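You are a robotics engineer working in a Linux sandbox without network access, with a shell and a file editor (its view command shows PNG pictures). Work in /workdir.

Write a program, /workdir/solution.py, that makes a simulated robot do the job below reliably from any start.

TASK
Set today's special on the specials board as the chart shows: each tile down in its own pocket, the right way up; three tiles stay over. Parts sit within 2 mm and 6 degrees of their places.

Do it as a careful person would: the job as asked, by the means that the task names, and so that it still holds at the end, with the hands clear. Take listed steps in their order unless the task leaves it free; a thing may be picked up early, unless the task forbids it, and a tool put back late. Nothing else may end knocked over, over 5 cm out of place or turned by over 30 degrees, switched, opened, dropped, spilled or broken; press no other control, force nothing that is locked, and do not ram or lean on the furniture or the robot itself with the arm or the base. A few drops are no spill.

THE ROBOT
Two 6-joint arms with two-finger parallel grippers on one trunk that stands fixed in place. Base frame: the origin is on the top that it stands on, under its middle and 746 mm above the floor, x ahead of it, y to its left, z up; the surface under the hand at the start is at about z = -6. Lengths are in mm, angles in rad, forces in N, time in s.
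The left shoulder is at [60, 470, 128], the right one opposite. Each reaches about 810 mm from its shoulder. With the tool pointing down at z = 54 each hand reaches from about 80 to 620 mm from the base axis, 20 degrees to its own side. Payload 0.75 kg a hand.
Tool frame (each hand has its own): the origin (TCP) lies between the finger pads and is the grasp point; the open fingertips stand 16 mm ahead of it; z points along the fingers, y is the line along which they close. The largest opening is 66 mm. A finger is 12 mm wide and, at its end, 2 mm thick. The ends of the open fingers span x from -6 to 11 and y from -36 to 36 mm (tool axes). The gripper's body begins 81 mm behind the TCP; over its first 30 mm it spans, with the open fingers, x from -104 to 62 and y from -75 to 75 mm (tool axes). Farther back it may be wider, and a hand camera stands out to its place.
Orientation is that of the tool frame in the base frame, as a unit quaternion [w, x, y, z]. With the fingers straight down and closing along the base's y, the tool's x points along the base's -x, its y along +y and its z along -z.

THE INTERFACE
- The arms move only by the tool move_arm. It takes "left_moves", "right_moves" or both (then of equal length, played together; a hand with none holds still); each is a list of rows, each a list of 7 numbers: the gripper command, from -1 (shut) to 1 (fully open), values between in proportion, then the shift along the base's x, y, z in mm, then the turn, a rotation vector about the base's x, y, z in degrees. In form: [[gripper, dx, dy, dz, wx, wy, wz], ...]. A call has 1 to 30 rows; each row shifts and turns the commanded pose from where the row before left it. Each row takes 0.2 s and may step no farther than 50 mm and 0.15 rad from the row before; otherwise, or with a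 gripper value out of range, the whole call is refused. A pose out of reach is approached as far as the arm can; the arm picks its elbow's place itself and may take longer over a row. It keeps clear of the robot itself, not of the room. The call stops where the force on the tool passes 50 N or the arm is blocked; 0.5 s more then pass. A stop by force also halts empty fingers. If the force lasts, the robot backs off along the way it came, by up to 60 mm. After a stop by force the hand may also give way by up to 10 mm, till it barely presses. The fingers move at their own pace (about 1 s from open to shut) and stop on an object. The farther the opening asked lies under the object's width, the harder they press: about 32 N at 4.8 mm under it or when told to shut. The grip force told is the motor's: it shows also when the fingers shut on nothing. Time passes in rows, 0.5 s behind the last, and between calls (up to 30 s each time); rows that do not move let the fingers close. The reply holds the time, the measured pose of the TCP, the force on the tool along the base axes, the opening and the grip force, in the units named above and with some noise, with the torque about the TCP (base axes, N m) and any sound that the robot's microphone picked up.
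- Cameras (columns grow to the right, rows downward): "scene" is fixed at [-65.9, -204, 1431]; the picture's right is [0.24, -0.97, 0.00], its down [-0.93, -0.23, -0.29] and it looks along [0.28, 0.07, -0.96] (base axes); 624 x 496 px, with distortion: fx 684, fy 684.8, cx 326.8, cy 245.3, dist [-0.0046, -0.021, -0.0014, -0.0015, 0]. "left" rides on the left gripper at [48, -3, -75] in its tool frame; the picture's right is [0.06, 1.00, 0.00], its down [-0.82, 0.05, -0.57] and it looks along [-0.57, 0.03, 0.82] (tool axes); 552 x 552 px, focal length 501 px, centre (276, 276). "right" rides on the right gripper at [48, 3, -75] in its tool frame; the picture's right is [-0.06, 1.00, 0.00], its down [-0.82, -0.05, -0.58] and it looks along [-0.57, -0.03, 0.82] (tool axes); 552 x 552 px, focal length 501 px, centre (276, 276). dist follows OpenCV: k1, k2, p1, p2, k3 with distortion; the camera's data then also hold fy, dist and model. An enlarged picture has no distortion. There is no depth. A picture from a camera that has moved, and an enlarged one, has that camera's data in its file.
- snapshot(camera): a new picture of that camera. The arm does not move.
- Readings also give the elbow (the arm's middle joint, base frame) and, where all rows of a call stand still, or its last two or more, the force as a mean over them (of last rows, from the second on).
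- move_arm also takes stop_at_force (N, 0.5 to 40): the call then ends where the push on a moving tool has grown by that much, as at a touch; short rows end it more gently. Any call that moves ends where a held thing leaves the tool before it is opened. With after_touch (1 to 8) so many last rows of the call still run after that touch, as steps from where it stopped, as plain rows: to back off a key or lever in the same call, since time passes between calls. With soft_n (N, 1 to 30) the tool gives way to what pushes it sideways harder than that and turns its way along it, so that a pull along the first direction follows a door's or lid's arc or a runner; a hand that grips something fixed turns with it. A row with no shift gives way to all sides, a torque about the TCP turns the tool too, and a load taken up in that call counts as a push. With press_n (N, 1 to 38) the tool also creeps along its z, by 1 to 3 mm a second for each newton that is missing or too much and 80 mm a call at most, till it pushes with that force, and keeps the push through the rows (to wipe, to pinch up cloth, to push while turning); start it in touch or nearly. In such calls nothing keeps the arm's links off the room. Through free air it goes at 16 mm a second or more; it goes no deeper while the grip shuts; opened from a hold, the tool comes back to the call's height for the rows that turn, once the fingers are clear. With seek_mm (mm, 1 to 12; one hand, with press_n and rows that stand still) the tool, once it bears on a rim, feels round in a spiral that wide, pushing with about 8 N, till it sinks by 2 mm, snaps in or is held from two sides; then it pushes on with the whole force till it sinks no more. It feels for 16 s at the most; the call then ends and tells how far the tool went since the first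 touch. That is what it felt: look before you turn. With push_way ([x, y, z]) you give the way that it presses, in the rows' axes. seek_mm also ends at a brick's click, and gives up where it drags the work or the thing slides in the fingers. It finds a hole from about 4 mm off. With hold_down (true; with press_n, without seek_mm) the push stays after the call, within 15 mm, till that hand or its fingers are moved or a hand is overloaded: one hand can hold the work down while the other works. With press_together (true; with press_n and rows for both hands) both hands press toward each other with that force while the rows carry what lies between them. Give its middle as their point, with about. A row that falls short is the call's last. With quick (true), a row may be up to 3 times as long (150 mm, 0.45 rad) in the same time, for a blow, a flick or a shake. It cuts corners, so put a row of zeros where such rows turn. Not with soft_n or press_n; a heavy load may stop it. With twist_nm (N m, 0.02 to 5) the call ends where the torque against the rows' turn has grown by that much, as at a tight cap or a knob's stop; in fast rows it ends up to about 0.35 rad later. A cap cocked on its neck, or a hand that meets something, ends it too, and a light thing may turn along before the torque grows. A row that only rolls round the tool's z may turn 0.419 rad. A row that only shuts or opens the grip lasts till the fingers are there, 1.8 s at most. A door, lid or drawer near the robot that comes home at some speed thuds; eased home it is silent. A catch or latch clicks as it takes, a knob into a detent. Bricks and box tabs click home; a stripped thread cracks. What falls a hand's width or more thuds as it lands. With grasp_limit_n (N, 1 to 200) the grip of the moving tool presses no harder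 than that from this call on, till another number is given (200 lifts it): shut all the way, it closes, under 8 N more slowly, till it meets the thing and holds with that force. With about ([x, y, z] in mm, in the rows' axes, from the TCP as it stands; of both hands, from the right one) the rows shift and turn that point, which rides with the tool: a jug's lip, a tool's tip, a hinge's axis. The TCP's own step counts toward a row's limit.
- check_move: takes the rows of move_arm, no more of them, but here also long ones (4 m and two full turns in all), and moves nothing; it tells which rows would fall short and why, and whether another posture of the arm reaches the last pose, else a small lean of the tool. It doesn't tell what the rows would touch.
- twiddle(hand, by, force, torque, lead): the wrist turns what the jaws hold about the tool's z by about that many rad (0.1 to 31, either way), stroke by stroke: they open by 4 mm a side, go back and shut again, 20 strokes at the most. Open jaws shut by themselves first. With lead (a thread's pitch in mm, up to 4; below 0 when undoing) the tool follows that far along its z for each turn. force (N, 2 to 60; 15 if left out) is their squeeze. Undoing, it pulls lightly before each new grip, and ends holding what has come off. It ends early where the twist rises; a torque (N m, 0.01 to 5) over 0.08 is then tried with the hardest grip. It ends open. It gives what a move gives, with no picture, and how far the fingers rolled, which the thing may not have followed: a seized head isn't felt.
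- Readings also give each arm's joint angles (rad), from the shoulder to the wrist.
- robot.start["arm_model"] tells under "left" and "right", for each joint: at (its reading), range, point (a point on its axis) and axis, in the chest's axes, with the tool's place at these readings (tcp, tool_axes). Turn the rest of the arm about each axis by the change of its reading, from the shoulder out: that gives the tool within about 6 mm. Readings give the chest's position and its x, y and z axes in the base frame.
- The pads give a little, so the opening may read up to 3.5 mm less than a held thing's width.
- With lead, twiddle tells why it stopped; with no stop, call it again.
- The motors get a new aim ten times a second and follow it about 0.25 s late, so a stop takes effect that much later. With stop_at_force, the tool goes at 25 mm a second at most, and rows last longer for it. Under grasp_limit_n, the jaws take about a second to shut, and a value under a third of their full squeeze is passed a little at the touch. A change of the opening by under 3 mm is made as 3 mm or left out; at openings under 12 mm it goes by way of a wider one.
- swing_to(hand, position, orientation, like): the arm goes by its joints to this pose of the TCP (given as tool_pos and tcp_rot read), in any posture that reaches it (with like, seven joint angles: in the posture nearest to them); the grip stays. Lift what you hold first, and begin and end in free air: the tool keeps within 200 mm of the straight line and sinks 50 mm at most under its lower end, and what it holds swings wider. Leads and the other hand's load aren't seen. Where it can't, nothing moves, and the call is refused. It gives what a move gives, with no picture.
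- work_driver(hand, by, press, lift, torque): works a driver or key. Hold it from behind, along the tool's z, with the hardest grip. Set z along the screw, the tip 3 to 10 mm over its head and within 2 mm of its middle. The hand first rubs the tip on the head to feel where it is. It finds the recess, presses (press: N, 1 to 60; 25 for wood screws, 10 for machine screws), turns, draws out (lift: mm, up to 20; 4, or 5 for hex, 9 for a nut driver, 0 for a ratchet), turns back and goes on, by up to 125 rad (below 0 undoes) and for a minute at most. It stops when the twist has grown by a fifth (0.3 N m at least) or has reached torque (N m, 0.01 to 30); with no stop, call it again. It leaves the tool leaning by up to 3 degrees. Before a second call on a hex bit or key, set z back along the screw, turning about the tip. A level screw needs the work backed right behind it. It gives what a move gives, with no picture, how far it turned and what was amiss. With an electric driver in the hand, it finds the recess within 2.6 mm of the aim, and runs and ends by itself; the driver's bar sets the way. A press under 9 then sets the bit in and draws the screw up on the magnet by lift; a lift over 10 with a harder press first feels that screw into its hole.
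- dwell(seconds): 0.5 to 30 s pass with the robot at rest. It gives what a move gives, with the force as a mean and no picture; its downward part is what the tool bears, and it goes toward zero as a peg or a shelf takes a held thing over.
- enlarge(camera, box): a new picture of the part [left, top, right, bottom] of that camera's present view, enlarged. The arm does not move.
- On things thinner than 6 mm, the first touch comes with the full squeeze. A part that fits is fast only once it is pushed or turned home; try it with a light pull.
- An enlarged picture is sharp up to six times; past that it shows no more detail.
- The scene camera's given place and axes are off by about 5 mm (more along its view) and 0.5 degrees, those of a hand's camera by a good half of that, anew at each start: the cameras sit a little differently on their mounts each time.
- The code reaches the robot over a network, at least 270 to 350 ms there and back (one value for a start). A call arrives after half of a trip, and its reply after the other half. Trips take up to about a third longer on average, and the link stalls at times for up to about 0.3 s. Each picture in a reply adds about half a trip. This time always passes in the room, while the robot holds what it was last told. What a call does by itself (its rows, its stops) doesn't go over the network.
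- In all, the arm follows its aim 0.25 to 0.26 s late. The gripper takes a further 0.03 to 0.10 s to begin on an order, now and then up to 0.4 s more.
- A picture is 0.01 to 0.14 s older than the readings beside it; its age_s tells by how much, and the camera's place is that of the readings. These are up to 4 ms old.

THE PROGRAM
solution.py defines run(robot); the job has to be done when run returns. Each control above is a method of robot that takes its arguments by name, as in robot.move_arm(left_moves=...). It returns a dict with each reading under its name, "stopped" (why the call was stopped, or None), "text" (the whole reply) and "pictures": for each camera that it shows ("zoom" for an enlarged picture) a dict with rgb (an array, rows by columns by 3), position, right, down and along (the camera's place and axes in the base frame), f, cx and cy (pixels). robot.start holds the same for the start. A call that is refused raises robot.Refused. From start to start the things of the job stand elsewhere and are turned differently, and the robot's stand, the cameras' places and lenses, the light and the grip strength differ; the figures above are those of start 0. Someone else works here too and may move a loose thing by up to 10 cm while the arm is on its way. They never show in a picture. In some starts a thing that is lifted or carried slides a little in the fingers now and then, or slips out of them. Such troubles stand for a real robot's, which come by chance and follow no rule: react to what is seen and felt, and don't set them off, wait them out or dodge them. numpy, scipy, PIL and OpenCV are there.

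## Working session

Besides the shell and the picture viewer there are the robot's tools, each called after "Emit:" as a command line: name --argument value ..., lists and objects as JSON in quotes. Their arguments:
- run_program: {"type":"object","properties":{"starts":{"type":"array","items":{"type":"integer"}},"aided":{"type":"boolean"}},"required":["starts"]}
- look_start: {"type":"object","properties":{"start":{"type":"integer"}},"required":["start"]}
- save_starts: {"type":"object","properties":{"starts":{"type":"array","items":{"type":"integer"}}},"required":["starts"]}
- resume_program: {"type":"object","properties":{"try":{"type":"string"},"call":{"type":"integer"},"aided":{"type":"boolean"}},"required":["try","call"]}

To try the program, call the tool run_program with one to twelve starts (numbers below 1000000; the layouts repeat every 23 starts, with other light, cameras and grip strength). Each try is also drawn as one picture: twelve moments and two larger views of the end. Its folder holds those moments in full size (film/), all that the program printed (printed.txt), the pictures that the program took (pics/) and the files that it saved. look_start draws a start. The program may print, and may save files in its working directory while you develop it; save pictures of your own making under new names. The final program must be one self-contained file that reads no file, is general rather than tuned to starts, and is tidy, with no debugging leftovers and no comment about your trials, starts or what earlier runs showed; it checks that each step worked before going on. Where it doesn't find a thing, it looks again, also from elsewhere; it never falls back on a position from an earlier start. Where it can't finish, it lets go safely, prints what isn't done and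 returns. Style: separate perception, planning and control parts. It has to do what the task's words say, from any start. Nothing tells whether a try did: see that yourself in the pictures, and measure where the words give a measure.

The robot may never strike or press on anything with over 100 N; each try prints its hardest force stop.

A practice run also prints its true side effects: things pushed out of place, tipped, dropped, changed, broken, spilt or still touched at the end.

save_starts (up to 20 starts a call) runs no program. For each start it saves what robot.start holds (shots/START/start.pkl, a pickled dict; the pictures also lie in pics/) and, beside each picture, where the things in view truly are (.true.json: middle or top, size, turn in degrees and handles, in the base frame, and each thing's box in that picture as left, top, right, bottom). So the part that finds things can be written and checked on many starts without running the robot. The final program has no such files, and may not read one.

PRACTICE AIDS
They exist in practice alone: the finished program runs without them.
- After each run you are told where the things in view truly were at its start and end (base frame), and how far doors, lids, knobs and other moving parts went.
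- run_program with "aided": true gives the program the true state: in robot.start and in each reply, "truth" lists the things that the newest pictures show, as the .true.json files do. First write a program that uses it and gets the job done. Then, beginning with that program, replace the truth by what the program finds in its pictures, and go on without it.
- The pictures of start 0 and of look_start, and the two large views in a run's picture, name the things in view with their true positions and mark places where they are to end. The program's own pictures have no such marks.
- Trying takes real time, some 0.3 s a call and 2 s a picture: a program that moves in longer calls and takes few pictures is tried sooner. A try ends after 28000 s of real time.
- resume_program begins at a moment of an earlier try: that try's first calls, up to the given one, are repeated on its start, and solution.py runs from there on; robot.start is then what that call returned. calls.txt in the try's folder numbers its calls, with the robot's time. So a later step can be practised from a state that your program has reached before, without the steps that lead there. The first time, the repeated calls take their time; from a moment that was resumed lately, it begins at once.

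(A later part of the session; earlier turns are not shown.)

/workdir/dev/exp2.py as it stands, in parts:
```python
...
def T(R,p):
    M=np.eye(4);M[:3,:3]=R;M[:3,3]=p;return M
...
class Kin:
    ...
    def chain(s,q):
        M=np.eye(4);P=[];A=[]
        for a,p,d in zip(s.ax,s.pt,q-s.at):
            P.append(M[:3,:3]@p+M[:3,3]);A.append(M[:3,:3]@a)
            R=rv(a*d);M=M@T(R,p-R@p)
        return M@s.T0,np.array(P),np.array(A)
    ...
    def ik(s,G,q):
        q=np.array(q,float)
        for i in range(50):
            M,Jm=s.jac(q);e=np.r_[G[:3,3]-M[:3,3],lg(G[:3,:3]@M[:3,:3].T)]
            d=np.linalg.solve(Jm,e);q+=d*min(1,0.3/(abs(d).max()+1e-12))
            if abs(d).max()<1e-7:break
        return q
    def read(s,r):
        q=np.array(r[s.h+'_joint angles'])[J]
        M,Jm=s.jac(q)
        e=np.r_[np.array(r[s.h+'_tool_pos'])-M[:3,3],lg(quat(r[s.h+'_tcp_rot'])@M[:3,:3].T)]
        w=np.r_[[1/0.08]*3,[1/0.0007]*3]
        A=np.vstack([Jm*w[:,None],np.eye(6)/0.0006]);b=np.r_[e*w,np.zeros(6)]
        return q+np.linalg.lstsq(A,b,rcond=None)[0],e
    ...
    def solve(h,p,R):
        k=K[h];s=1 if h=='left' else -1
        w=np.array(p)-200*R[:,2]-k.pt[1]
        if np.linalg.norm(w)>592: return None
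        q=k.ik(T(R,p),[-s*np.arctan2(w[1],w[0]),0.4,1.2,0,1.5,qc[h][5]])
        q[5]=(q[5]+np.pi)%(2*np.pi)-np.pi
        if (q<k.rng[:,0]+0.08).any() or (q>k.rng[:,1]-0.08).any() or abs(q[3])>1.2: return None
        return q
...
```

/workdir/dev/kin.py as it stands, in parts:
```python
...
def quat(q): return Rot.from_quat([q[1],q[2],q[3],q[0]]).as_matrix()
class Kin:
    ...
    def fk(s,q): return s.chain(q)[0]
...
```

```bash
cd /workdir
mkdir -p src; cat > src/a_base.py <<'E'
"""Sets the tiles on the specials board as the chart shows.

Perception reads the chart and finds the board, the tiles and the fingertips in pictures.
Planning holds a self-calibrating model of each arm and chooses grasps and hand-overs.
Control moves the arms against their friction and checks every step.

Lengths are in mm and angles in rad. A pose is a 4 x 4 matrix. The frames of the board and of a
tile lie in the middle of the top face: x to the reader's right, y to the top of the text, z out.
"""
import itertools
from dataclasses import dataclass

import cv2
import numpy as np
from scipy.optimize import least_squares
from scipy.spatial.transform import Rotation

# ======================================================================================
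# Geometry
# ======================================================================================

UP = np.array([0.0, 0.0, 1.0])


def turn(vector):
    return cv2.Rodrigues(np.asarray(vector, float))[0]


def turn_vector(matrix):
    return Rotation.from_matrix(matrix).as_rotvec()


def pose(rotation=None, position=(0, 0, 0)):
    result = np.eye(4)
    if rotation is not None:
        result[:3, :3] = rotation
    result[:3, 3] = position
    return result


def inverse(frame):
    return pose(frame[:3, :3].T, -frame[:3, :3].T @ frame[:3, 3])


def apply(frame, points):
    return np.asarray(points, float) @ frame[:3, :3].T + frame[:3, 3]


def nudged(frame, step):
    """The frame shifted by step[:3] and turned about its own origin by step[3:]."""
    return pose(turn(step[3:]) @ frame[:3, :3], frame[:3, 3] + step[:3])


def difference(frame, origin):
    """The step that nudges origin into frame."""
    return np.r_[frame[:3, 3] - origin[:3, 3], turn_vector(frame[:3, :3] @ origin[:3, :3].T)]


def shifted(frame, shift):
    return pose(frame[:3, :3], frame[:3, 3] + shift)


def flat_pose(position, heading):
    return pose(turn(UP * heading), position)


def heading_of(frame):
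    return np.arctan2(frame[1, 0] - frame[0, 1], frame[0, 0] + frame[1, 1])


def tilt_of(frame):
    return np.arccos(np.clip(frame[2, 2], -1, 1))


def unit(vectors):
    return vectors / np.maximum(np.linalg.norm(vectors, axis=-1, keepdims=True), 1e-9)


def box_corners(low, high):
    return np.array(list(itertools.product(*zip(low, high))), float)


def rectangle(half_x, half_y, z=0.0):
    return np.array([[-half_x, half_y, z], [half_x, half_y, z],
                     [half_x, -half_y, z], [-half_x, -half_y, z]])

E
cat > src/b_picture.py <<'E'

# ======================================================================================
# Perception: pictures
# ======================================================================================

def sample(image, pixels, outside=np.nan):
    """The image's values at pixels, an array of any shape that ends in (column, row)."""
    pixels = np.asarray(pixels, np.float32)
    grid = pixels.reshape(-1, pixels.shape[-2], 2)
    values = cv2.remap(image, grid, None, cv2.INTER_LINEAR, borderValue=(outside,) * 3)
    return values.reshape(pixels.shape[:-1] + image.shape[2:])


class Picture:
    """An undistorted picture with its camera's pose in the base frame."""

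    def __init__(self, data):
        self.matrix = np.array([[data["f"], 0, data["cx"] - 0.5],
                                [0, data.get("fy", data["f"]), data["cy"] - 0.5], [0, 0, 1]])
        rgb = np.ascontiguousarray(data["rgb"])
        if data.get("dist") is not None and np.any(data["dist"]):
            rgb = cv2.undistort(rgb, self.matrix, np.asarray(data["dist"], float))
        self.rgb = rgb.astype(np.float32)
        self.grey = cv2.cvtColor(self.rgb, cv2.COLOR_RGB2GRAY)
        self.focal = data["f"]
        axes = np.column_stack([data["right"], data["down"], data["along"]])
        self.camera = pose(Rotation.from_matrix(axes).as_matrix(), data["position"])
        self.covered = np.zeros(self.grey.shape, np.uint8)

    @property
    def eye(self):
        return self.camera[:3, 3]

    def project(self, points):
        local = (np.asarray(points, float) - self.eye) @ self.camera[:3, :3]
        local[..., 2] = np.maximum(local[..., 2], 1.0)
        return (local @ self.matrix[:2].T) / local[..., 2:]

    def rays(self, pixels):
        pixels = np.asarray(pixels, float)
        full = np.concatenate([pixels, np.ones(pixels.shape[:-1] + (1,))], axis=-1)
        return unit(full @ np.linalg.inv(self.matrix).T @ self.camera[:3, :3].T)

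    def at_height(self, pixels, height):
        rays = self.rays(pixels)
        return self.eye + rays * (height - self.eye[2]) / np.minimum(rays[..., 2:], -1e-3)

    def scale_at(self, points):
        """Pixels per mm."""
        return self.focal / np.maximum((np.asarray(points) - self.eye) @ self.camera[:3, 2], 1.0)

    def outline_mask(self, solids):
        """Marks the pixels behind convex solids, each given by its corners."""
        mask = np.zeros(self.grey.shape, np.uint8)
        for corners in solids:
            pixels = np.clip(self.project(corners), -20000, 20000)
            cv2.fillConvexPoly(mask, cv2.convexHull(np.round(pixels).astype(np.int32)), 1)
        return mask

E
cat > src/c_board.py <<'E'

# ======================================================================================
# Perception: the board
# ======================================================================================

ROWS, COLUMNS = 3, 6
CELLS = list(itertools.product(range(ROWS), range(COLUMNS)))
G = dict(px=40.0, py=62.0, y0=41.0, ax=17.6, ay=21.6, depth=5.0, cw=1.5, ch=2.0,
         fx=124.0, fy=117.0, fh=3.0, hy=79.0, ox=135.0, oy=128.0)


def pocket_middle(cell):
    return np.array([(cell[1] - (COLUMNS - 1) / 2) * G['px'], G['y0'] - cell[0] * G['py'], 0.0])


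def colour_layers(rgb):
    """Lightness, warmth (wood against slate) and greenness, all free of the exposure."""
    red, green, blue = np.moveaxis(np.log(rgb + 12.0), -1, 0)
    return np.stack([(red + 2 * green + blue) / 4, red - blue, green - red], axis=-1)


def board_pattern(step):
    """A top view of the empty board in colour layers, step mm to the pixel."""
    x, y = np.meshgrid(np.arange(-G['ox'] + step / 2, G['ox'], step),
                       np.arange(-G['oy'] + step / 2, G['oy'], step))
    rgb = np.empty(x.shape + (3,), np.float32)
    rgb[:] = (135, 95, 60)
    inside = (abs(x) < G['fx']) & (abs(y) < G['fy'])
    rgb[inside] = (55, 56, 58)
    rgb[inside & (y > G['hy'])] = (45, 85, 68)
    rgb[(abs(x) < 90) & (abs(y - 98) < 12)] = (95, 120, 100)
    for cell in CELLS:
        middle = pocket_middle(cell)
        rgb[(abs(x - middle[0]) < G['ax']) & (abs(y - middle[1]) < G['ay'])] = (90, 93, 97)
    return colour_layers(rgb), np.array([x[0, 0], y[0, 0]])


def search_board(picture, around, reach, sweep, hidden=None, step=3.0):
    """The level pose within reach and sweep of a guess that looks most like the board."""
    pattern, corner = board_pattern(step)
    pattern = cv2.GaussianBlur(pattern, (0, 0), 1.0)
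    pattern -= cv2.GaussianBlur(pattern, (0, 0), 8.0)
    layers = colour_layers(cv2.GaussianBlur(picture.rgb, (0, 0), max(
        0.5, 0.4 * step * float(picture.scale_at(around[:3, 3]).clip(0, 4)))))
    layers[(picture.covered if hidden is None else hidden) > 0] = np.nan
    x, y = (np.arange(corner[axis] - reach, reach - corner[axis], step) for axis in (0, 1))
    grid = np.stack([*np.meshgrid(x, y), np.zeros((len(y), len(x)))], axis=-1)
    best_score, best = -1.0, None
    for angle in np.linspace(-sweep, sweep, 2 * int(sweep / 0.04) + 1):
        frame = flat_pose(around[:3, 3], heading_of(around) + angle)
        view = sample(layers, picture.project(apply(frame, grid)))
        seen = np.isfinite(view).astype(np.float32)
        view = np.nan_to_num(view)
        fine, broad = (cv2.GaussianBlur(view, (0, 0), blur)
                       / (cv2.GaussianBlur(seen, (0, 0), blur) + 1e-3) for blur in (1.0, 8.0))
        view = np.clip(fine - broad, -0.35, 0.35) * seen
        scores = cv2.matchTemplate(view, pattern, cv2.TM_CCORR) / np.sum(pattern ** 2)
        row, column = np.unravel_index(scores.argmax(), scores.shape)
        if scores[row, column] > best_score:
            best_score = scores[row, column]
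            best = frame @ pose(position=[x[column] - corner[0], y[row] - corner[1], 0])
    return best


def board_edges(eye, filled):
    """Points on the board's visible edges, the way in which a layer rises there, and that layer."""
    points, rises, layers = [], [], []

    def add(middle, outward, steps, spread, layer, sign):
        """Of the steps of a wall (distance, height) the one that shows innermost is the edge."""
        along = np.cross(UP, outward)
        across = (eye - middle) @ outward
        distance, height = min(steps, key=lambda s: (s[0] - across) / max(eye[2] - s[1], 1.0))
        for offset in spread:
            points.append(middle + outward * distance + UP * height + along * offset)
            rises.append(outward * sign)
            layers.append(layer)

    for axis, sign in itertools.product((0, 1), (-1, 1)):
        outward = np.eye(3)[axis] * sign
        half, length = (G['ax'], G['ay'])[axis], (21.6, 17.6)[axis]
        steps = [(half, -G['depth']), (half, -G['ch']), (half + G['cw'], 0.0)]
        for cell in CELLS:
            if cell not in filled:
                add(pocket_middle(cell), outward, steps, np.linspace(-0.7, 0.7, 5) * length, 0, -1)
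        half = (G['fx'], G['fy'])[axis]
        add(np.zeros(3), outward, [(half, 0.0), (half, G['fh'])], np.linspace(-108, 108, 28), 1, 1)
    add(np.zeros(3), np.eye(3)[1], [(G['hy'], 0.0)], np.linspace(-115, 115, 30), 2, 1)
    return np.array(points), np.array(rises), np.array(layers)


def find_edges(picture, layers, frame, edges, reach):
    """Looks within reach (mm) across each edge; gives what it could look at and what it found."""
    points, rises, layer_of = edges
    world = apply(frame, points)
    rise = rises @ frame[:3, :3].T
    pixels = picture.project(world)
    tangent = picture.project(world + np.cross(frame[:3, 2], rise)) - pixels
    normal = unit(tangent[:, ::-1] * [1, -1])
    scale = np.sum((picture.project(world + rise) - pixels) * normal, axis=1)
    normal *= np.sign(scale)[:, None]
    span = np.clip(abs(scale) * reach, 3.0, 60.0)
    offsets = np.arange(-int(span.max()) - 2, int(span.max()) + 3)
    lines = (pixels[:, None, None] + normal[:, None, None] * offsets[:, None]
             + tangent[:, None, None] * np.linspace(-2, 2, 5)[:, None, None])
    profile = sample(layers, lines)[np.arange(len(points)), ..., layer_of].mean(axis=1)
    slope = np.gradient(profile, axis=1)
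    middle = len(offsets) // 2
    looked = np.isfinite(slope[:, middle - 3:middle + 4]).all(axis=1)
    slope = np.nan_to_num(slope)
    nearness = np.clip(1 - 0.6 * (offsets / span[:, None]) ** 2, 0, 1) * (abs(offsets) <= span[:, None])
    peaks = (slope > np.roll(slope, 1, axis=1)) & (slope >= np.roll(slope, -1, axis=1))
    at = np.clip(np.argmax(slope * peaks * nearness, axis=1), 1, len(offsets) - 2)
    before, peak, after = (slope[np.arange(len(at)), at + k] for k in (-1, 0, 1))
    found = looked & (peak > 0.025) & (peak > before) & (peak >= after) & (before != 0) & (after != 0)
    offset = offsets[at] + 0.5 * (after - before) / np.maximum(2 * peak - before - after, 1e-6)
    return looked, found, pixels + normal * offset[:, None], normal


def pixel_jacobian(picture, points, origin):
    """How the points' pixels move as their frame, at origin, is nudged: n x 2 x 6."""
    rotation = picture.camera[:3, :3]
    local = (points - picture.eye) @ rotation
    depth = np.maximum(local[:, 2], 1.0)[:, None, None]
    shift = (rotation.T[:2] - local[:, :2, None] / depth * rotation.T[2]) * picture.focal / depth
    return np.concatenate([shift, np.cross((points - origin)[:, None], shift)], axis=2)


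@dataclass
class BoardFit:
    frame: np.ndarray
    support: float            # the share of the edges in view that were found in their places
    count: int
    information: np.ndarray   # inverse covariance of the pose, from the picture alone


def fit_board(picture, guess, spread, filled=(), hidden=None):
    """Refines the board's pose on its edges; spread is how far the guess may be off, per axis."""
    layers = colour_layers(cv2.GaussianBlur(picture.rgb, (0, 0), 1.0))
    layers[(picture.covered if hidden is None else hidden) > 0] = np.nan
    prior = np.diag(1 / np.square(spread))
    frame = guess
    for reach in (14.0, 9.0, 5.0, 2.5, 1.5):
        edges = board_edges(apply(inverse(frame), picture.eye), filled)
        looked, found, pixels, normal = find_edges(picture, layers, frame, edges, reach)
        if found.sum() < 12:
            return None
        points, pixels, normal = edges[0][found], pixels[found], normal[found]
        scale = picture.scale_at(apply(frame, points))
        for tolerance in np.array([1.0, 0.6, 0.4, 0.25, 0.15, 0.15]) * reach:
            world = apply(frame, points)
            miss = np.sum((pixels - picture.project(world)) * normal, axis=1)
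            slopes = np.einsum("ni,nij->nj", normal, pixel_jacobian(picture, world, frame[:3, 3]))
            weight = 1 / (1 + (miss / np.maximum(tolerance * scale, 0.7)) ** 2) ** 2
            weight /= (1.0 + 0.3 * scale) ** 2
            information = slopes.T @ (slopes * weight[:, None])
            pull = slopes.T @ (weight * miss) + prior @ difference(guess, frame)
            frame = nudged(frame, np.linalg.solve(information + prior, pull))
    good = abs(miss) < 1.0 + 0.3 * scale
    return BoardFit(frame, good.sum() / looked.sum(), int(good.sum()), information)

E
cat > dev/lib.py <<'E'
import glob,pickle,sys,time
sys.path.insert(0,'/workdir/dev')
for f in sorted(glob.glob('/workdir/src/*.py')): exec(compile(open(f).read(),f,'exec'))
from kin import Kin
np.set_printoptions(suppress=True,linewidth=200,precision=2)
def dec(p):
    p=dict(p)
    if p['rgb'].ndim<3: p['rgb']=cv2.imdecode(p['rgb'],1)
    return p
def load(s,run='005'):
    st,LOG=pickle.load(open(f'/workdir/runs/{run}_start{s}/log.pkl','rb'))
    out=[]
    for n,tag,kw,r,qc,last in LOG:
        if r['pictures']: out.append(dict(tag=tag,cam=kw['camera'],data=dec(list(r['pictures'].values())[0]),read=last,truth=r.get('truth'),qc=qc))
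    return st,out
def things(t): return t if isinstance(t,list) else t['things']
def true_board(st):
    b=[t for t in things(st['truth']) if t['name']=='specials board'][0]
    return flat_pose([b['centre'][0],b['centre'][1],b['foot_top_z'][1]-3],np.radians(b['yaw']))
def sheet(ims,name,n=3,s=1.0):
    h=max(i.shape[0] for i in ims);w=max(i.shape[1] for i in ims)
    ims=[cv2.copyMakeBorder(np.clip(i if i.ndim==3 else np.dstack([i]*3),0,255).astype(np.uint8),0,h-i.shape[0],0,w-i.shape[1],0) for i in ims]
    while len(ims)%n: ims.append(ims[0]*0)
    im=np.vstack([np.hstack(ims[i:i+n]) for i in range(0,len(ims),n)])
    cv2.imwrite('/workdir/view/'+name,cv2.resize(im,None,fx=s,fy=s,interpolation=cv2.INTER_AREA)[:,:,::-1])
def dots(im,px,c=(255,255,0),r=1):
    for p in px:
        if np.all(abs(p)<5000): cv2.circle(im,(int(round(p[0])),int(round(p[1]))),r,c,-1)
    return im
E
cat > dev/t_board.py <<'E'
exec(open('/workdir/dev/lib.py').read())
import json
for i in range(23):
    d=pickle.load(open(f'shots/{i}/start.pkl','rb'));d['truth']=json.load(open(f'shots/{i}/pics/000_scene.true.json'))
    p=Picture(d['pictures']['scene']);t=time.time()
    b=search_board(p,flat_pose([380,0,12],-np.pi/2),200,0.6)
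    print(i,difference(b,true_board(d))[[0,1,5]],round(time.time()-t,2),end=' | ')
res={}
for s in (0,6,11,13,21,8):
    st,P=load(s);B=true_board(st);o=[]
    for k,e in enumerate(P):
        if e['tag'] not in('board','lash','zboard'):continue
        p=Picture(e['data'])
        b=search_board(p,B,70,0.16)
        f=fit_board(p,b,[30,30,30,.1,.1,.1])
        o.append(f.support if f else 0); res[s,k]=f and (f.frame,f.support,f.count,f.information)
    print('\n',s,np.array(o))
pickle.dump(res,open('dev/fits.pkl','wb'))
E
python3 dev/t_board.py
```

```text
0 [ -5.51 -13.65   0.01] 0.25 | 1 [5.32 3.07 0.01] 0.26 | 2 [9.22 5.65 0.01] 0.25 | 3 [-7.53 -2.51  0.01] 0.25 | 4 [5.17 2.47 0.01] 0.25 | 5 [-1.46 11.87 -0.01] 0.25 | 6 [  3.69 -31.33  -0.01] 0.24 | 7 [0.83 4.85 0.01] 0.25 | 8 [ 8.95 -7.62  0.  ] 0.26 | 9 [-7.25 -1.7   0.01] 0.24 | 10 [12.12 -4.23 -0.  ] 0.23 | 11 [-3.54  3.42 -0.01] 0.24 | 12 [-15.41   7.22  -0.01] 0.25 | 13 [ 0.54  5.42 -0.01] 0.25 | 14 [ 0.32  3.07 -0.01] 0.24 | 15 [ -3.23 -10.82   0.  ] 0.25 | 16 [11.    3.   -0.02] 0.24 | 17 [11.27 -7.29  0.01] 0.25 | 18 [-5.29 -1.17 -0.01] 0.24 | 19 [-3.72  4.87  0.01] 0.24 | 20 [ 7.37  3.74 -0.01] 0.23 | 21 [ 0.09 -0.58  0.01] 0.24 | 22 [  0.98 -13.3    0.  ] 0.23 | 
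 0 [0.94 0.76 0.78 0.78 0.8  0.81 0.79 0.83 0.81 0.88 0.78 0.79 0.89 0.88 0.86 0.73 0.88 0.82 0.79 0.82 0.8  0.82 0.82 0.84 0.79 0.82 0.87 0.8  0.83 0.81 0.89 0.78 0.88 0.87 0.76 0.78 0.8  0.79 0.78
 0.78 0.77]

 6 [0.86 0.85 0.76 0.86 0.81 0.78 0.82 0.86 0.8  0.8  0.85 0.77 0.91 0.8  0.76 0.19 0.85 0.82 0.83 0.82 0.81 0.87 0.82 0.87 0.74 0.33 0.88 0.72 0.86 0.81 0.77 0.91 0.78 0.75 0.9  0.85 0.81 0.56 0.81
 0.79 0.54]

 11 [0.92 0.73 0.31 0.76 0.83 0.87 0.84 0.89 0.81 0.83 0.82 0.8  0.86 0.77 0.78 0.87 0.88 0.77 0.76 0.79 0.77 0.79 0.86 0.81 0.79 0.8  0.82 0.78 0.76 0.74 0.82 0.89 0.89 0.87 0.78 0.76 0.83 0.76 0.78
 0.78 0.76]

 13 [0.89 0.85 0.86 0.78 0.77 0.76 0.86 0.96 0.87 0.74 0.77 0.85 0.79 0.77 0.86 0.77 0.74 0.82 0.81 0.82 0.82 0.85 0.8  0.8  0.79 0.89 0.77 0.75 0.8  0.82 0.77 0.69 0.77 0.77 0.78 0.81 0.86 0.74 0.78
 0.79 0.76]

 21 [0.94 0.86 0.72 0.77 0.7  0.73 0.86 0.83 0.75 0.83 0.83 0.91 0.82 0.87 0.81 0.87 0.74 0.77 0.8  0.77 0.73 0.85 0.78 0.83 0.86 0.84 0.83 0.78 0.81 0.85 0.78 0.79 0.81 0.86 0.87 0.82 0.79 0.79 0.79
 0.78 0.78]

 8 [0.98 0.74 0.79 0.78 0.78 0.85 0.85 0.8  0.86 0.79 0.79 0.74 0.79 0.84 0.79 0.88 0.78 0.79 0.81 0.82 0.77 0.88 0.83 0.73 0.8  0.85 0.89 0.83 0.83 0.81 0.86 0.79 0.72 0.75 0.83 0.8  0.8  0.77 0.79
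 0.77 0.78]
```

```bash
cd /workdir; cat > dev/t_fing.py <<'E'
exec(open('/workdir/dev/lib.py').read())
ims=[];M={}
for s in (0,6,11,13,21,8):
    st,P=load(s)
    for h in('left','right'):
        S=np.array([Picture(e['data']).grey for e in P if e['cam']==h and e['tag'] in('board','tile','chart')])
        m=np.percentile(S,90,axis=0);M[s,h]=m
        if h=='left' or s in(0,6):ims.append(m)
pickle.dump(M,open('dev/fing.pkl','wb'))
sheet(ims,'a.png',4,0.7)
E
python3 dev/t_fing.py
```

```text
(no output)
```

View /workdir/view/a.png

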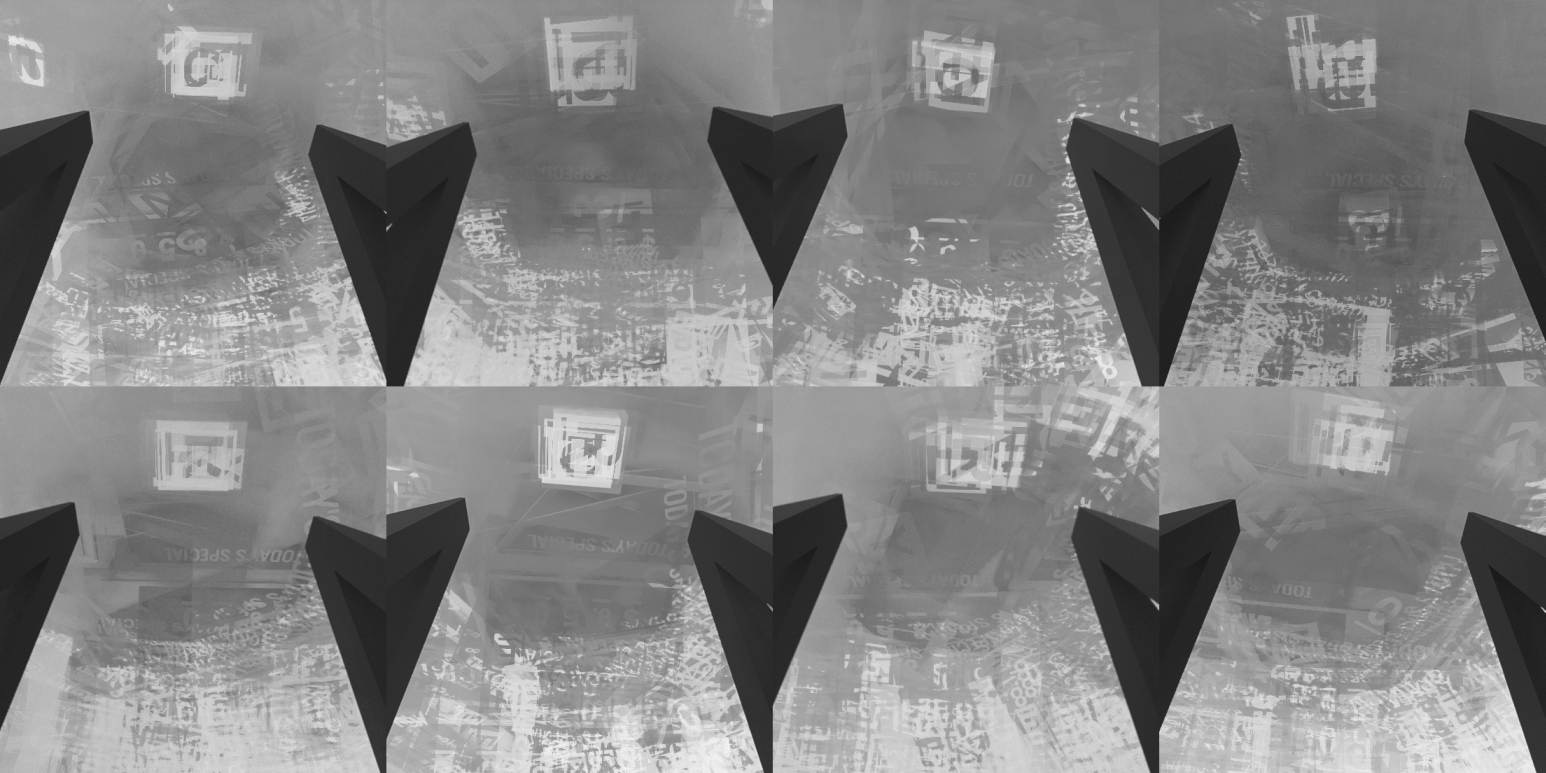

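```bash
cd /workdir; cat > dev/t_fing2.py <<'E'
exec(open('/workdir/dev/lib.py').read())
from kin import quat
M=pickle.load(open('dev/fing.pkl','rb'))
for i in range(0,23,4):
    d=pickle.load(open(f'shots/{i}/start.pkl','rb'))
    for h in('left',):
        T=pose(quat(d[h+'_tcp_rot']),d[h+'_tool_pos']);m=inverse(T)@Picture(d['pictures'][h]).camera;print(i,h,m[:3,3],np.degrees(turn_vector(m[:3,:3])),d[h+'_finger_gap'])
allc=[];CP={}
for (s,h),m in M.items():
    st,P=load(s);K=Kin(st,h)
    ms=[inverse(K.fk(K.read(e['read'])[0]))@Picture(e['data']).camera for e in P if e['cam']==h]
    mount=nudged(ms[0],np.median([difference(x,ms[0]) for x in ms],axis=0))
    sd=np.std([difference(x,ms[0]) for x in ms],axis=0)
    p=Picture([e for e in P if e['cam']==h][0]['data']);p.camera=mount
    th=(np.median(m[260:300,20:60])+np.median(m[100:300,150:400]))/2
    out=[];cp=[]
    for side in(-1,1):
        g=m if side<0 else m[:,::-1]
        b=(g<th);b[:,200:]=0
        c=max(cv2.findContours(b.astype(np.uint8),cv2.RETR_EXTERNAL,cv2.CHAIN_APPROX_NONE)[0],key=len)[:,0].astype(float)
        top=c[:,1].min();c=c[(c[:,0]>3)&(c[:,1]<548)];xr=c[:,0].max();yr=c[c[:,0]==xr][:,1].mean()
        def line(q,off):
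            vx,vy,x,y=cv2.fitLine((q+off).astype(np.float32),cv2.DIST_HUBER,0,.01,.01).ravel();return np.cross([x,y,1],[x+vx,y+vy,1.])
        l1=line(c[(c[:,0]<xr-20)&(c[:,1]<top+60)],[0,-.5]);l2=line(c[(c[:,0]>xr-15)&(c[:,1]>top+5)&(c[:,1]<yr-5)],[.5,0]);l3=line(c[(c[:,1]>yr+10)&(c[:,1]<yr+200)&(c[:,0]>xr-(c[:,1]-yr)*0.6-5)],[.5,0])
        pts=[np.cross(l1,[1,0,-10]),np.cross(l1,l2),np.cross(l2,l3),np.cross(l3,[0,1,-420])];pts=np.array([q[:2]/q[2] for q in pts])
        if side>0: pts[:,0]=551-pts[:,0]
        r=p.rays(pts);X=p.eye+r*(side*33-p.eye[1])/r[:,1:2];out.append(X[1:,[0,2]].ravel());cp.append(pts)
    CP[s,h]=(mount,np.array(cp))
    print(s,h,mount[:3,3],sd[:3],*out);allc.append(out)
print(np.mean(allc,0));pickle.dump(CP,open('dev/corners.pkl','wb'))
E
python3 dev/t_fing2.py
```

```text
0 left [ 48.54  -2.32 -75.39] [-28.06 -26.58  83.76] 66.0
4 left [ 48.55  -2.07 -75.58] [-28.02 -26.43  83.58] 66.1
8 left [ 48.63  -2.32 -75.38] [-27.95 -26.44  83.75] 65.9
12 left [ 48.6   -2.22 -75.79] [-28.01 -26.43  83.77] 66.0
16 left [ 48.49  -2.32 -75.49] [-28.19 -26.51  83.61] 66.0
20 left [ 48.88  -2.32 -75.38] [-28.09 -26.51  83.63] 65.9
0 left [ 48.6   -2.16 -75.47] [0.48 0.52 0.46] [  3.94  31.85  -7.92  32.24 -15.14 -25.77] [ 12.11  11.42   2.65  11.4   -5.01 -30.85]
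0 right [ 48.35   3.66 -75.23] [0.64 0.37 0.36] [  6.83  25.05  -4.68  25.01 -12.93 -24.36] [ 15.9    3.58   6.77   3.93  -0.04 -37.91]
6 left [ 48.48  -2.39 -75.51] [0.46 0.38 0.47] [ 12.88  14.02   3.11  14.31  -4.84 -34.15] [  8.16  25.35  -2.69  25.43 -11.13 -25.9 ]
6 right [ 48.47   3.75 -75.2 ] [0.42 0.49 0.38] [  9.31  18.69  -1.27  18.63  -9.32 -26.99] [ 11.23  14.61   0.9   15.21  -6.46 -32.56]
11 left [ 48.44  -2.26 -75.51] [0.42 0.46 0.41] [  8.44  16.56  -2.36  16.88  -9.48 -30.47] [  9.99  12.71  -0.2   12.89  -7.31 -28.98]
11 right [ 48.52   3.78 -75.16] [0.41 0.37 0.31] [  8.56  15.44  -2.12  15.49  -9.62 -26.68] [ 10.14  13.33  -0.2   13.49  -6.78 -32.21]
13 left [ 48.55  -2.37 -75.42] [0.51 0.54 0.54] [  8.09  20.92  -2.76  21.69 -10.57 -29.47] [  9.81  17.51  -0.23  17.09  -8.08 -28.31]
13 right [ 48.6    3.65 -75.1 ] [0.55 0.44 0.41] [  7.44  14.87  -2.82  14.86 -10.39 -26.07] [  5.59  20.08  -5.37  20.58 -11.66 -28.27]
21 left [ 48.48  -2.38 -75.46] [0.44 0.36 0.38] [ 12.17  12.91   2.26  13.19  -5.96 -33.29] [  9.33  20.33  -1.17  20.45  -8.6  -27.91]
21 right [ 48.38   3.65 -75.12] [0.38 0.53 0.42] [  6.75  22.28  -4.3   22.38 -11.86 -24.86] [ 12.27   9.21   2.38   9.81  -4.67 -33.95]
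8 left [ 48.49  -2.4  -75.3 ] [0.58 0.42 0.39] [  9.09  17.81  -1.61  18.25  -9.12 -30.47] [  9.22  17.66  -1.13  17.57  -8.69 -27.62]
8 right [ 48.48   3.76 -75.24] [0.48 0.35 0.45] [ 11.11  15.5    0.85  15.59  -7.19 -28.67] [ 12.24  12.83   1.89  13.25  -5.55 -33.29]
[[  8.72  18.82  -1.97  19.04  -9.7  -28.44]
 [ 10.5   14.88   0.3   15.09  -7.   -30.65]]
```

```bash
cd /workdir; cat > dev/t_geo.py <<'E'
exec(open('/workdir/dev/lib.py').read())
res=pickle.load(open('dev/fits.pkl','rb'));CP=pickle.load(open('dev/corners.pkl','rb'))
D=[]
for s in (0,6,11,13,21,8):
    st,P=load(s)
    for k,e in enumerate(P):
        if e['tag'] not in('board','lash') or not res[s,k] or res[s,k][1]<0.65:continue
        p=Picture(e['data'])
        for c in CP[s,e['cam']][1]:
            poly=np.array([c[1]+(c[0]-c[1])*8,c[1],c[2],c[2]+(c[3]-c[2])*3]);cv2.fillPoly(p.covered,[poly.astype(np.int32)],1)
        p.covered=cv2.dilate(p.covered,np.ones((7,7)))
        L=colour_layers(cv2.GaussianBlur(p.rgb,(0,0),1.0));L[p.covered>0]=np.nan
        p.rgb=None
        D.append([s,k,p,L,res[s,k][0]])
names=['y0','py','ax','ay','depth','cw','ch','fx','fy','fh','hy']
for it in range(4):
    H=np.eye(len(names))*1.0;b=np.zeros(len(names));allr=[];alll=[];out={}
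    for d in D:
        s,k,p,L,F=d;eye=apply(inverse(F),p.eye)
        E=board_edges(eye,());lk,fd,px,nm=find_edges(p,L,F,E,2.0)
        W=apply(F,E[0][fd]);px=px[fd];nm=nm[fd];r=np.sum((px-p.project(W))*nm,1)
        Jf=np.einsum('ni,nij->nj',nm,pixel_jacobian(p,W,F[:3,3]));Jg=[]
        w=1/(1+(r/0.8)**2)
        if k%3==it%3:
            for n in names:
                G[n]+=0.01;Jg.append(np.sum((p.project(apply(F,board_edges(eye,())[0][fd]))-p.project(W))*nm,1)/0.01);G[n]-=0.01
            Jg=np.array(Jg).T*w[:,None];A=Jf*w[:,None];Pm=np.linalg.pinv(A)
            Jg-=A@(Pm@Jg);H+=Jg.T@Jg;b+=Jg.T@(r*w)
        d[4]=nudged(F,np.linalg.lstsq(Jf*w[:,None],r*w,rcond=None)[0]);allr+=list(r);alll+=list(E[2][fd]);out[s,k]=d[4]
    dg=np.linalg.solve(H,b);allr=np.array(allr);alll=np.array(alll)
    if it<3:
        for n,x in zip(names,dg):G[n]+=x
    print({n:round(float(G[n]),2) for n in names},[(np.median(allr[alll==l]).round(2),np.median(abs(allr[alll==l])).round(2),np.mean(abs(allr[alll==l])>1.5).round(2)) for l in range(3)])
pickle.dump(out,open('dev/fits2.pkl','wb'))
E
time python3 dev/t_geo.py | sed 's/np.float64//g'
```

```text
{'y0': 41.89, 'py': 61.98, 'ax': 17.55, 'ay': 21.46, 'depth': 4.23, 'cw': 1.35, 'ch': 1.37, 'fx': 123.68, 'fy': 116.71, 'fh': 2.06, 'hy': 79.31} [((-0.0), (0.24), (0.04)), ((-0.38), (0.95), (0.33)), ((-0.45), (0.45), (0.12))]
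{'y0': 42.08, 'py': 62.07, 'ax': 17.51, 'ay': 21.27, 'depth': 4.07, 'cw': 1.66, 'ch': 1.47, 'fx': 123.55, 'fy': 116.74, 'fh': 1.24, 'hy': 79.29} [((0.03), (0.93), (0.28)), ((-0.07), (0.91), (0.29)), ((-0.75), (0.75), (0.22))]
{'y0': 42.11, 'py': 61.99, 'ax': 17.48, 'ay': 21.26, 'depth': 4.07, 'cw': 1.63, 'ch': 1.53, 'fx': 123.5, 'fy': 116.63, 'fh': 0.82, 'hy': 79.34} [((0.02), (0.22), (0.07)), ((0.01), (0.43), (0.07)), ((-0.15), (0.19), (0.03))]
{'y0': 42.11, 'py': 61.99, 'ax': 17.48, 'ay': 21.26, 'depth': 4.07, 'cw': 1.63, 'ch': 1.53, 'fx': 123.5, 'fy': 116.63, 'fh': 0.82, 'hy': 79.34} [((-0.02), (0.18), (0.06)), ((0.06), (0.29), (0.04)), ((-0.07), (0.15), (0.0))]
real	0m20.590s
user	0m19.762s
sys	0m1.021s
```

```bash
cd /workdir; cat > dev/t_cal.py <<'E'
exec(open('/workdir/dev/lib.py').read())
import os
fits=pickle.load(open('dev/fits2.pkl','rb'));CP=pickle.load(open('dev/corners.pkl','rb'))
if not os.path.exists('dev/cal.pkl'):
    DATA={}
    for s in (0,6,11,13,21,8):
        st,P=load(s)
        for h in('left','right'):
            K=Kin(st,h);mount=CP[s,h][0];O=[]
            for k,e in enumerate(P):
                if e['cam']==h and (s,k) in fits:
                    c=Picture(e['data']).camera;q=K.ik(c@inverse(mount),K.read(e['read'])[0]);O.append((q,inverse(c)@fits[s,k],e['tag'],e['qc'][h]))
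            DATA[s,h]=(K,mount,O,true_board(st))
    pickle.dump(DATA,open('dev/cal.pkl','wb'))
DATA=pickle.load(open('dev/cal.pkl','rb'))
def torque(K,q):
    M,P,A=K.chain(q);masses=[((P[1]+P[2])/2,1.2,1),((P[2]+P[4])/2,1.2,2),(P[4]*0.55+M[:3,3]*0.45,1.0,5)]
    return np.array([sum(np.cross(c-P[j],[0,0,-9.81e-3*m])@A[j] for c,m,l in masses if l>=j) for j in range(6)])
groups=dict(board=[1,1,3,.01],off=[.04]*6,mount=[3,3,3,.006,.006,.006],sag=[.01,.01,.03,.03],gain=[.02]*6,base=[3,3,3,.01,.01],link=[2,2,2],lash=[.01]*6,sin=[.02]*12,axes=[.01]*12)
def solve(key,use):
    K,mount,O,B=DATA[key];sig=np.concatenate([groups[g] for g in use]);idx=np.cumsum([0]+[len(groups[g]) for g in use])
    tq=[torque(K,o[0]) for o in O];me=np.mean([o[3]-o[0] for o in O],0)
    def un(x):
        d={g:np.zeros(len(v)) for g,v in groups.items()};d.update({g:x[a:b] for g,a,b in zip(use,idx,idx[1:])});return d
    def errs(x):
        d=un(x);Bt=nudged(B,np.r_[d['board'][:3],0,0,d['board'][3]]);R=[]
        for (q,X,tag,qc),t in zip(O,tq):
            qq=q+d['off']+np.r_[0,d['sag'],0]*t+d['gain']*(q-[1,.5,1,0,1.5,0])+d['lash']*np.clip((qc-q-me)/0.005,-1,1)+d['sin'][:6]*np.sin(q)+d['sin'][6:]*np.cos(q)
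            M,P,A=K.chain(qq)
            if 'axes' in use:
                for j in range(5,-1,-1):
                    u=unit(np.cross(A[j],[A[1],A[0],A[3],A[2],A[3],A[4]][j]));Rr=turn(u*d['axes'][j]+np.cross(A[j],u)*d['axes'][6+j]);M=pose(Rr,P[j]-Rr@P[j])@M
            M=shifted(M,d['link'][0]*unit(P[2]-P[1])+d['link'][1]*unit(P[4]-P[2])+d['link'][2]*A[1])
            Rb=turn([*d['base'][3:],0]);M=pose(Rb,P[0]-Rb@P[0]+d['base'][:3])@M
            C=M@nudged(mount,d['mount']);R.append(difference(Bt@inverse(X)@inverse(mount),C@inverse(mount)))
        return np.array(R)
    r=least_squares(lambda x:np.r_[(errs(x*sig)/[1,1,1,.004,.004,.004]).ravel(),x],np.zeros(len(sig)),max_nfev=6,method='trf')
    return un(r.x*sig),errs(r.x*sig)
if __name__=='__main__':
  for use in (['off','mount'],['off','mount','sag'],['off','mount','sag','lash'],['off','mount','sag','gain'],['off','mount','sag','sin'],['off','mount','sag','base','link','axes']):
    E=[]
    for key in list(DATA)[:8]:
        d,e=solve(key,['board']+use);E.append(e)
        if use[-1] in('sag','lash'):print(key,*[f'{g}:{(d[g]*(1 if g=="board" else [1,1,1,1e3,1e3,1e3] if g=="mount" else 1e3)).round(1)}' for g in ['board']+use])
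    print(use,np.vstack(E).std(0)*[1,1,1,1e3,1e3,1e3])
E
time python3 dev/t_cal.py
```

```text
['off', 'mount'] [0.48 0.39 0.7  1.17 1.46 1.32]
(0, 'left') board:[ 0.3 -0.7  0.3  0. ] off:[-11.1  -8.    6.1  33.3 -11.5 -39.9] mount:[-0.2 -3.7 -2.8  1.4  2.7  1.6] sag:[-0.1  0.4  9.  -1.2]
(0, 'right') board:[-0.1  0.   2.6 -0. ] off:[ -6.2  -1.   18.3   7.3  18.5 -22.9] mount:[-4.1 -3.4  2.1 -4.9  3.8  0.1] sag:[-0.3 -5.3  0.9  2.8]
(6, 'left') board:[ 0.2 -0.7  1.3  0. ] off:[-24.1  -4.9   9.4  56.   10.1  18.5] mount:[-1.9  1.7 -3.2  0.   2.2 -0.7] sag:[-0.1 -1.2  0.5  1.4]
(6, 'right') board:[1.9 2.8 4.7 0. ] off:[ -2.4 -19.1   5.2  50.8 -41.9 -10.8] mount:[-0.7 -0.2 -0.8 -0.9 -2.  -0.2] sag:[ 0.8 -0.1  2.9 -3.2]
(11, 'left') board:[ 1.5 -1.6  3.2 -0. ] off:[ 19.2 -12.    6.4 -24.2 -42.  -21.3] mount:[-0.6 -1.7  0.3  0.7  2.   0.8] sag:[ 0.5 -0.4  5.1 -1.9]
(11, 'right') board:[ 0.6  1.1  1.6 -0. ] off:[-20.5  -7.4   2.3  56.    3.4  95. ] mount:[-0.7  0.1  1.6 -0.2  1.   2.1] sag:[ 0.3  0.4 -2.6  3.6]
(13, 'left') board:[ 2.4 -2.8  1.4 -0. ] off:[ 23.5  -6.1  -1.7 -22.7 -41.   35.6] mount:[ 0.3 -0.9 -1.6  0.3 -3.4 -0.6] sag:[0.5 0.9 6.  1.8]
(13, 'right') board:[ 0.2  0.7  0.2 -0. ] off:[ -3.2 -10.3   5.   11.4  -8.5  60. ] mount:[ 2.1  1.5  1.  -5.4 -3.9  1.1] sag:[ 0.2 -0.1  1.6  1.9]
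['off', 'mount', 'sag'] [0.49 0.41 0.63 1.33 1.49 1.35]
(0, 'left') board:[ 0.3 -0.6  0.5  0. ] off:[-11.1  -8.2   8.6  33.4 -10.6 -40.1] mount:[-0.1 -3.7 -2.7  1.3  2.7  1.6] sag:[-0.2 -0.2  9.7  0.3] lash:[ 0.4 -0.4 -0.3  0.1 -0.2 -0.4]
(0, 'right') board:[-0.2 -0.1  2.8 -0. ] off:[ -6.2  -0.8  19.1   7.3  18.5 -22.9] mount:[-4.2 -3.4  2.  -5.   3.7  0.1] sag:[-0.4 -5.4  0.4  3.3] lash:[ 0.1 -0.2 -0.5 -0.2 -0.5 -0.1]
(6, 'left') board:[ 0.2 -0.6  1.3  0. ] off:[-24.3  -6.   11.   56.   10.1  18.2] mount:[-2.   1.7 -3.1  0.1  2.2 -0.7] sag:[-0.  -1.4  0.3  3.4] lash:[ 0.4 -0.4 -0.1 -0.1  0.7  0.4]
(6, 'right') board:[1.9 2.7 4.9 0. ] off:[ -2.4 -19.5   4.5  50.8 -41.7 -10.8] mount:[-0.6 -0.3 -0.7 -0.3 -1.2 -0.2] sag:[ 0.7 -0.   7.1 -0.5] lash:[ 0.5  0.  -0.5  1.2  0.1 -0.6]
(11, 'left') board:[ 1.5 -1.6  3.  -0. ] off:[ 19.1 -11.9   6.5 -24.2 -42.6 -21.3] mount:[-0.6 -1.8  0.3  0.8  2.   0.8] sag:[ 0.5 -0.3  4.3 -0.8] lash:[ 0.4  0.   0.1 -0.2  0.4  0.8]
(11, 'right') board:[ 0.6  1.1  1.5 -0. ] off:[-20.6  -8.4  -0.1  56.1   3.6  94.9] mount:[-0.7  0.1  1.8 -0.1  1.1  2.1] sag:[ 0.3  0.9 -3.7  4.8] lash:[ 0.6 -0.1 -0.1 -0.3  0.4  0. ]
(13, 'left') board:[ 2.4 -2.7  1.6 -0. ] off:[ 23.6  -6.3  -2.4 -22.7 -40.5  35.8] mount:[ 0.3 -1.  -1.6  0.3 -3.4 -0.6] sag:[0.5 0.9 8.1 2.5] lash:[ 0.2  0.2 -0.1  0.3  0.  -0.7]
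(13, 'right') board:[ 0.1  0.5  0.3 -0. ] off:[ -3.3 -11.5   2.   11.6  -9.1  59.4] mount:[ 2.   1.4  0.9 -5.3 -3.8  1.1] sag:[0.2 0.8 2.8 1.5] lash:[ 0.4 -0.5 -0.9  0.4 -0.9  0.2]
['off', 'mount', 'sag', 'lash'] [0.47 0.4  0.61 1.31 1.5  1.36]
['off', 'mount', 'sag', 'gain'] [0.48 0.35 0.63 1.32 1.49 1.3 ]
['off', 'mount', 'sag', 'sin'] [0.47 0.35 0.6  1.3  1.47 1.24]
['off', 'mount', 'sag', 'base', 'link', 'axes'] [0.3  0.18 0.28 0.87 1.19 1.36]
real	0m34.694s
user	0m38.387s
sys	0m0.096s
```

```bash
cd /workdir
cat > dev/t_fing3.py <<'E'
__name__='x'
exec(open('/workdir/dev/t_cal.py').read())
ms={k:nudged(DATA[k][1],solve(k,['board','off','mount','sag','base','link','axes'])[0]['mount']) for k in DATA}
st,P=load(0);p=Picture([e for e in P if e['cam']=='left'][0]['data'])
def tips(x):return np.array([[x[0],-x[2],x[3]],[x[1],-x[2],x[3]],[x[0],x[2],x[3]],[x[1],x[2],x[3]]])+[0,x[4],0]
def f(x):
    o=[]
    for k,m in ms.items():
        p.camera=m;o.append((p.project(tips(x))-CP[k][1][:,1:3].reshape(4,2)).ravel())
    return np.concatenate(o)
for fix in (33,32.5,33.5):
    r=least_squares(lambda x:f([x[0],x[1],fix,x[2],x[3]]),[10,0,16,0]);print(fix,r.x,r.fun.std())
r=least_squares(f,[10,0,33,16,0]);print(r.x,r.fun.std())
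for k,m in ms.items():
    p.camera=m;o=[]
    for side,pts in zip((-1,1),CP[k][1]):
        ry=p.rays(pts);o.append((p.eye+ry*(side*33-p.eye[1])/ry[:,1:2])[3]);o.append((p.eye+ry*(-10-p.eye[2])/ry[:,2:3])[0])
    print(k,m[:3,3]-DATA[k][1][:3,3],*o)
K=DATA[0,'left'][0];print(K.chain(np.zeros(6)));K=DATA[6,'right'][0];print(K.chain(np.zeros(6)))
E
python3 dev/t_fing3.py; cat > dev/t_art.py <<'E'
exec(open('/workdir/dev/lib.py').read())
ims=[]
for s in (0,11,8):
    st,P=load(s)
    ims+=[e['data']['rgb'][::-1,::-1] for e in P if e['tag']=='hchart'][:1]
for s in (6,13,21):
    st,P=load(s)
    ims+=[e['data']['rgb'] for e in P if e['tag']==('zright' if s!=21 else 'scene')][:1]
sheet(ims,'a.png',3,0.8)
E
python3 dev/t_art.py
```

```text
33 [ 8.44 -1.9  17.1   0.07] 2.1873659553486546
32.5 [ 9.02 -1.16 15.72  0.07] 2.286090367115456
33.5 [ 7.86 -2.64 18.48  0.07] 2.1051042131241
[ 5.18 -6.03 35.8  24.85  0.07] 1.9393778588239012
(0, 'left') [-0.29 -3.4  -2.  ] [ -8.12 -33.   -33.18] [ 15.43 -42.31 -10.  ] [-10.51  33.   -28.33] [ 16.41  36.12 -10.  ]
(0, 'right') [-3.61 -3.53  1.98] [-10.64 -33.   -26.89] [ 14.57 -39.02 -10.  ] [ -9.2   33.   -31.46] [ 16.26  34.06 -10.  ]
(6, 'left') [-2.11  1.75 -2.45] [-10.05 -33.   -33.92] [ 16.28 -36.8  -10.  ] [ -9.97  33.   -30.81] [ 15.03  41.22 -10.  ]
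(6, 'right') [-1.23 -0.1  -0.96] [-10.47 -33.   -28.17] [ 15.64 -37.3  -10.  ] [ -7.92  33.   -33.46] [ 15.63  39.54 -10.  ]
(11, 'left') [-0.81 -1.38  1.03] [ -7.59 -33.   -31.3 ] [ 15.59 -38.85 -10.  ] [-10.2   33.   -26.07] [ 15.56  36.86 -10.  ]
(11, 'right') [-0.7  -0.11  1.71] [ -9.76 -33.   -25.28] [ 15.99 -36.39 -10.  ] [ -7.97  33.   -30.02] [ 16.23  38.22 -10.  ]
(13, 'left') [ 0.02 -1.03 -1.59] [ -8.65 -33.   -32.83] [ 15.66 -39.89 -10.  ] [ -9.87  33.   -28.6 ] [ 16.13  38.3  -10.  ]
(13, 'right') [2.16 0.93 0.62] [-10.01 -33.   -24.24] [ 16.36 -36.47 -10.  ] [ -7.68  33.   -29.54] [ 15.72  40.73 -10.  ]
(21, 'left') [-2.89  0.53 -0.25] [-10.19 -33.   -32.  ] [ 15.55 -36.65 -10.  ] [ -9.96  33.   -29.36] [ 14.94  39.14 -10.  ]
(21, 'right') [-1.63 -1.52  2.11] [-10.6  -33.   -25.17] [ 15.52 -37.6  -10.  ] [ -9.39  33.   -29.33] [ 16.16  36.17 -10.  ]
(8, 'left') [-0.81 -0.69  0.09] [ -8.83 -33.   -31.13] [ 15.92 -38.62 -10.  ] [-10.29  33.   -26.68] [ 16.09  37.47 -10.  ]
(8, 'right') [-2.76  0.21  2.57] [-10.18 -33.   -26.33] [ 16.34 -34.84 -10.  ] [ -8.34  33.   -30.92] [ 16.01  37.68 -10.  ]
(array([[  1.  ,   0.  ,  -0.  , 119.36],
       [ -0.  ,   1.  ,   0.  , 470.09],
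       [  0.  ,  -0.  ,   1.  , 927.93],
       [  0.  ,   0.  ,   0.  ,   1.  ]]), array([[ 59.9 , 470.1 ,  80.1 ],
       [ 59.9 , 470.1 , 128.1 ],
       [119.47, 470.04, 428.12],
       [119.46, 470.07, 628.06],
       [119.44, 470.06, 728.16],
       [119.48, 470.05, 832.89]]), array([[ 0.,  0., -1.],
       [ 0.,  1.,  0.],
       [ 0.,  1., -0.],
       [-0.,  0., -1.],
       [ 0.,  1.,  0.],
       [ 0., -0., -1.]]))
(array([[   1.  ,   -0.  ,   -0.  ,  119.43],
       [   0.  ,    1.  ,    0.  , -470.  ],
       [   0.  ,   -0.  ,    1.  ,  927.73],
       [   0.  ,    0.  ,    0.  ,    1.  ]]), array([[  60.  , -470.  ,   80.  ],
       [  60.  , -470.  ,  128.  ],
       [ 119.54, -469.98,  428.  ],
       [ 119.52, -470.03,  627.96],
       [ 119.53, -469.95,  727.98],
       [ 119.47, -470.03,  832.71]]), array([[ 0.,  0.,  1.],
       [ 0.,  1.,  0.],
       [ 0.,  1., -0.],
       [-0.,  0.,  1.],
       [ 0.,  1., -0.],
       [ 0.,  0.,  1.]]))
```

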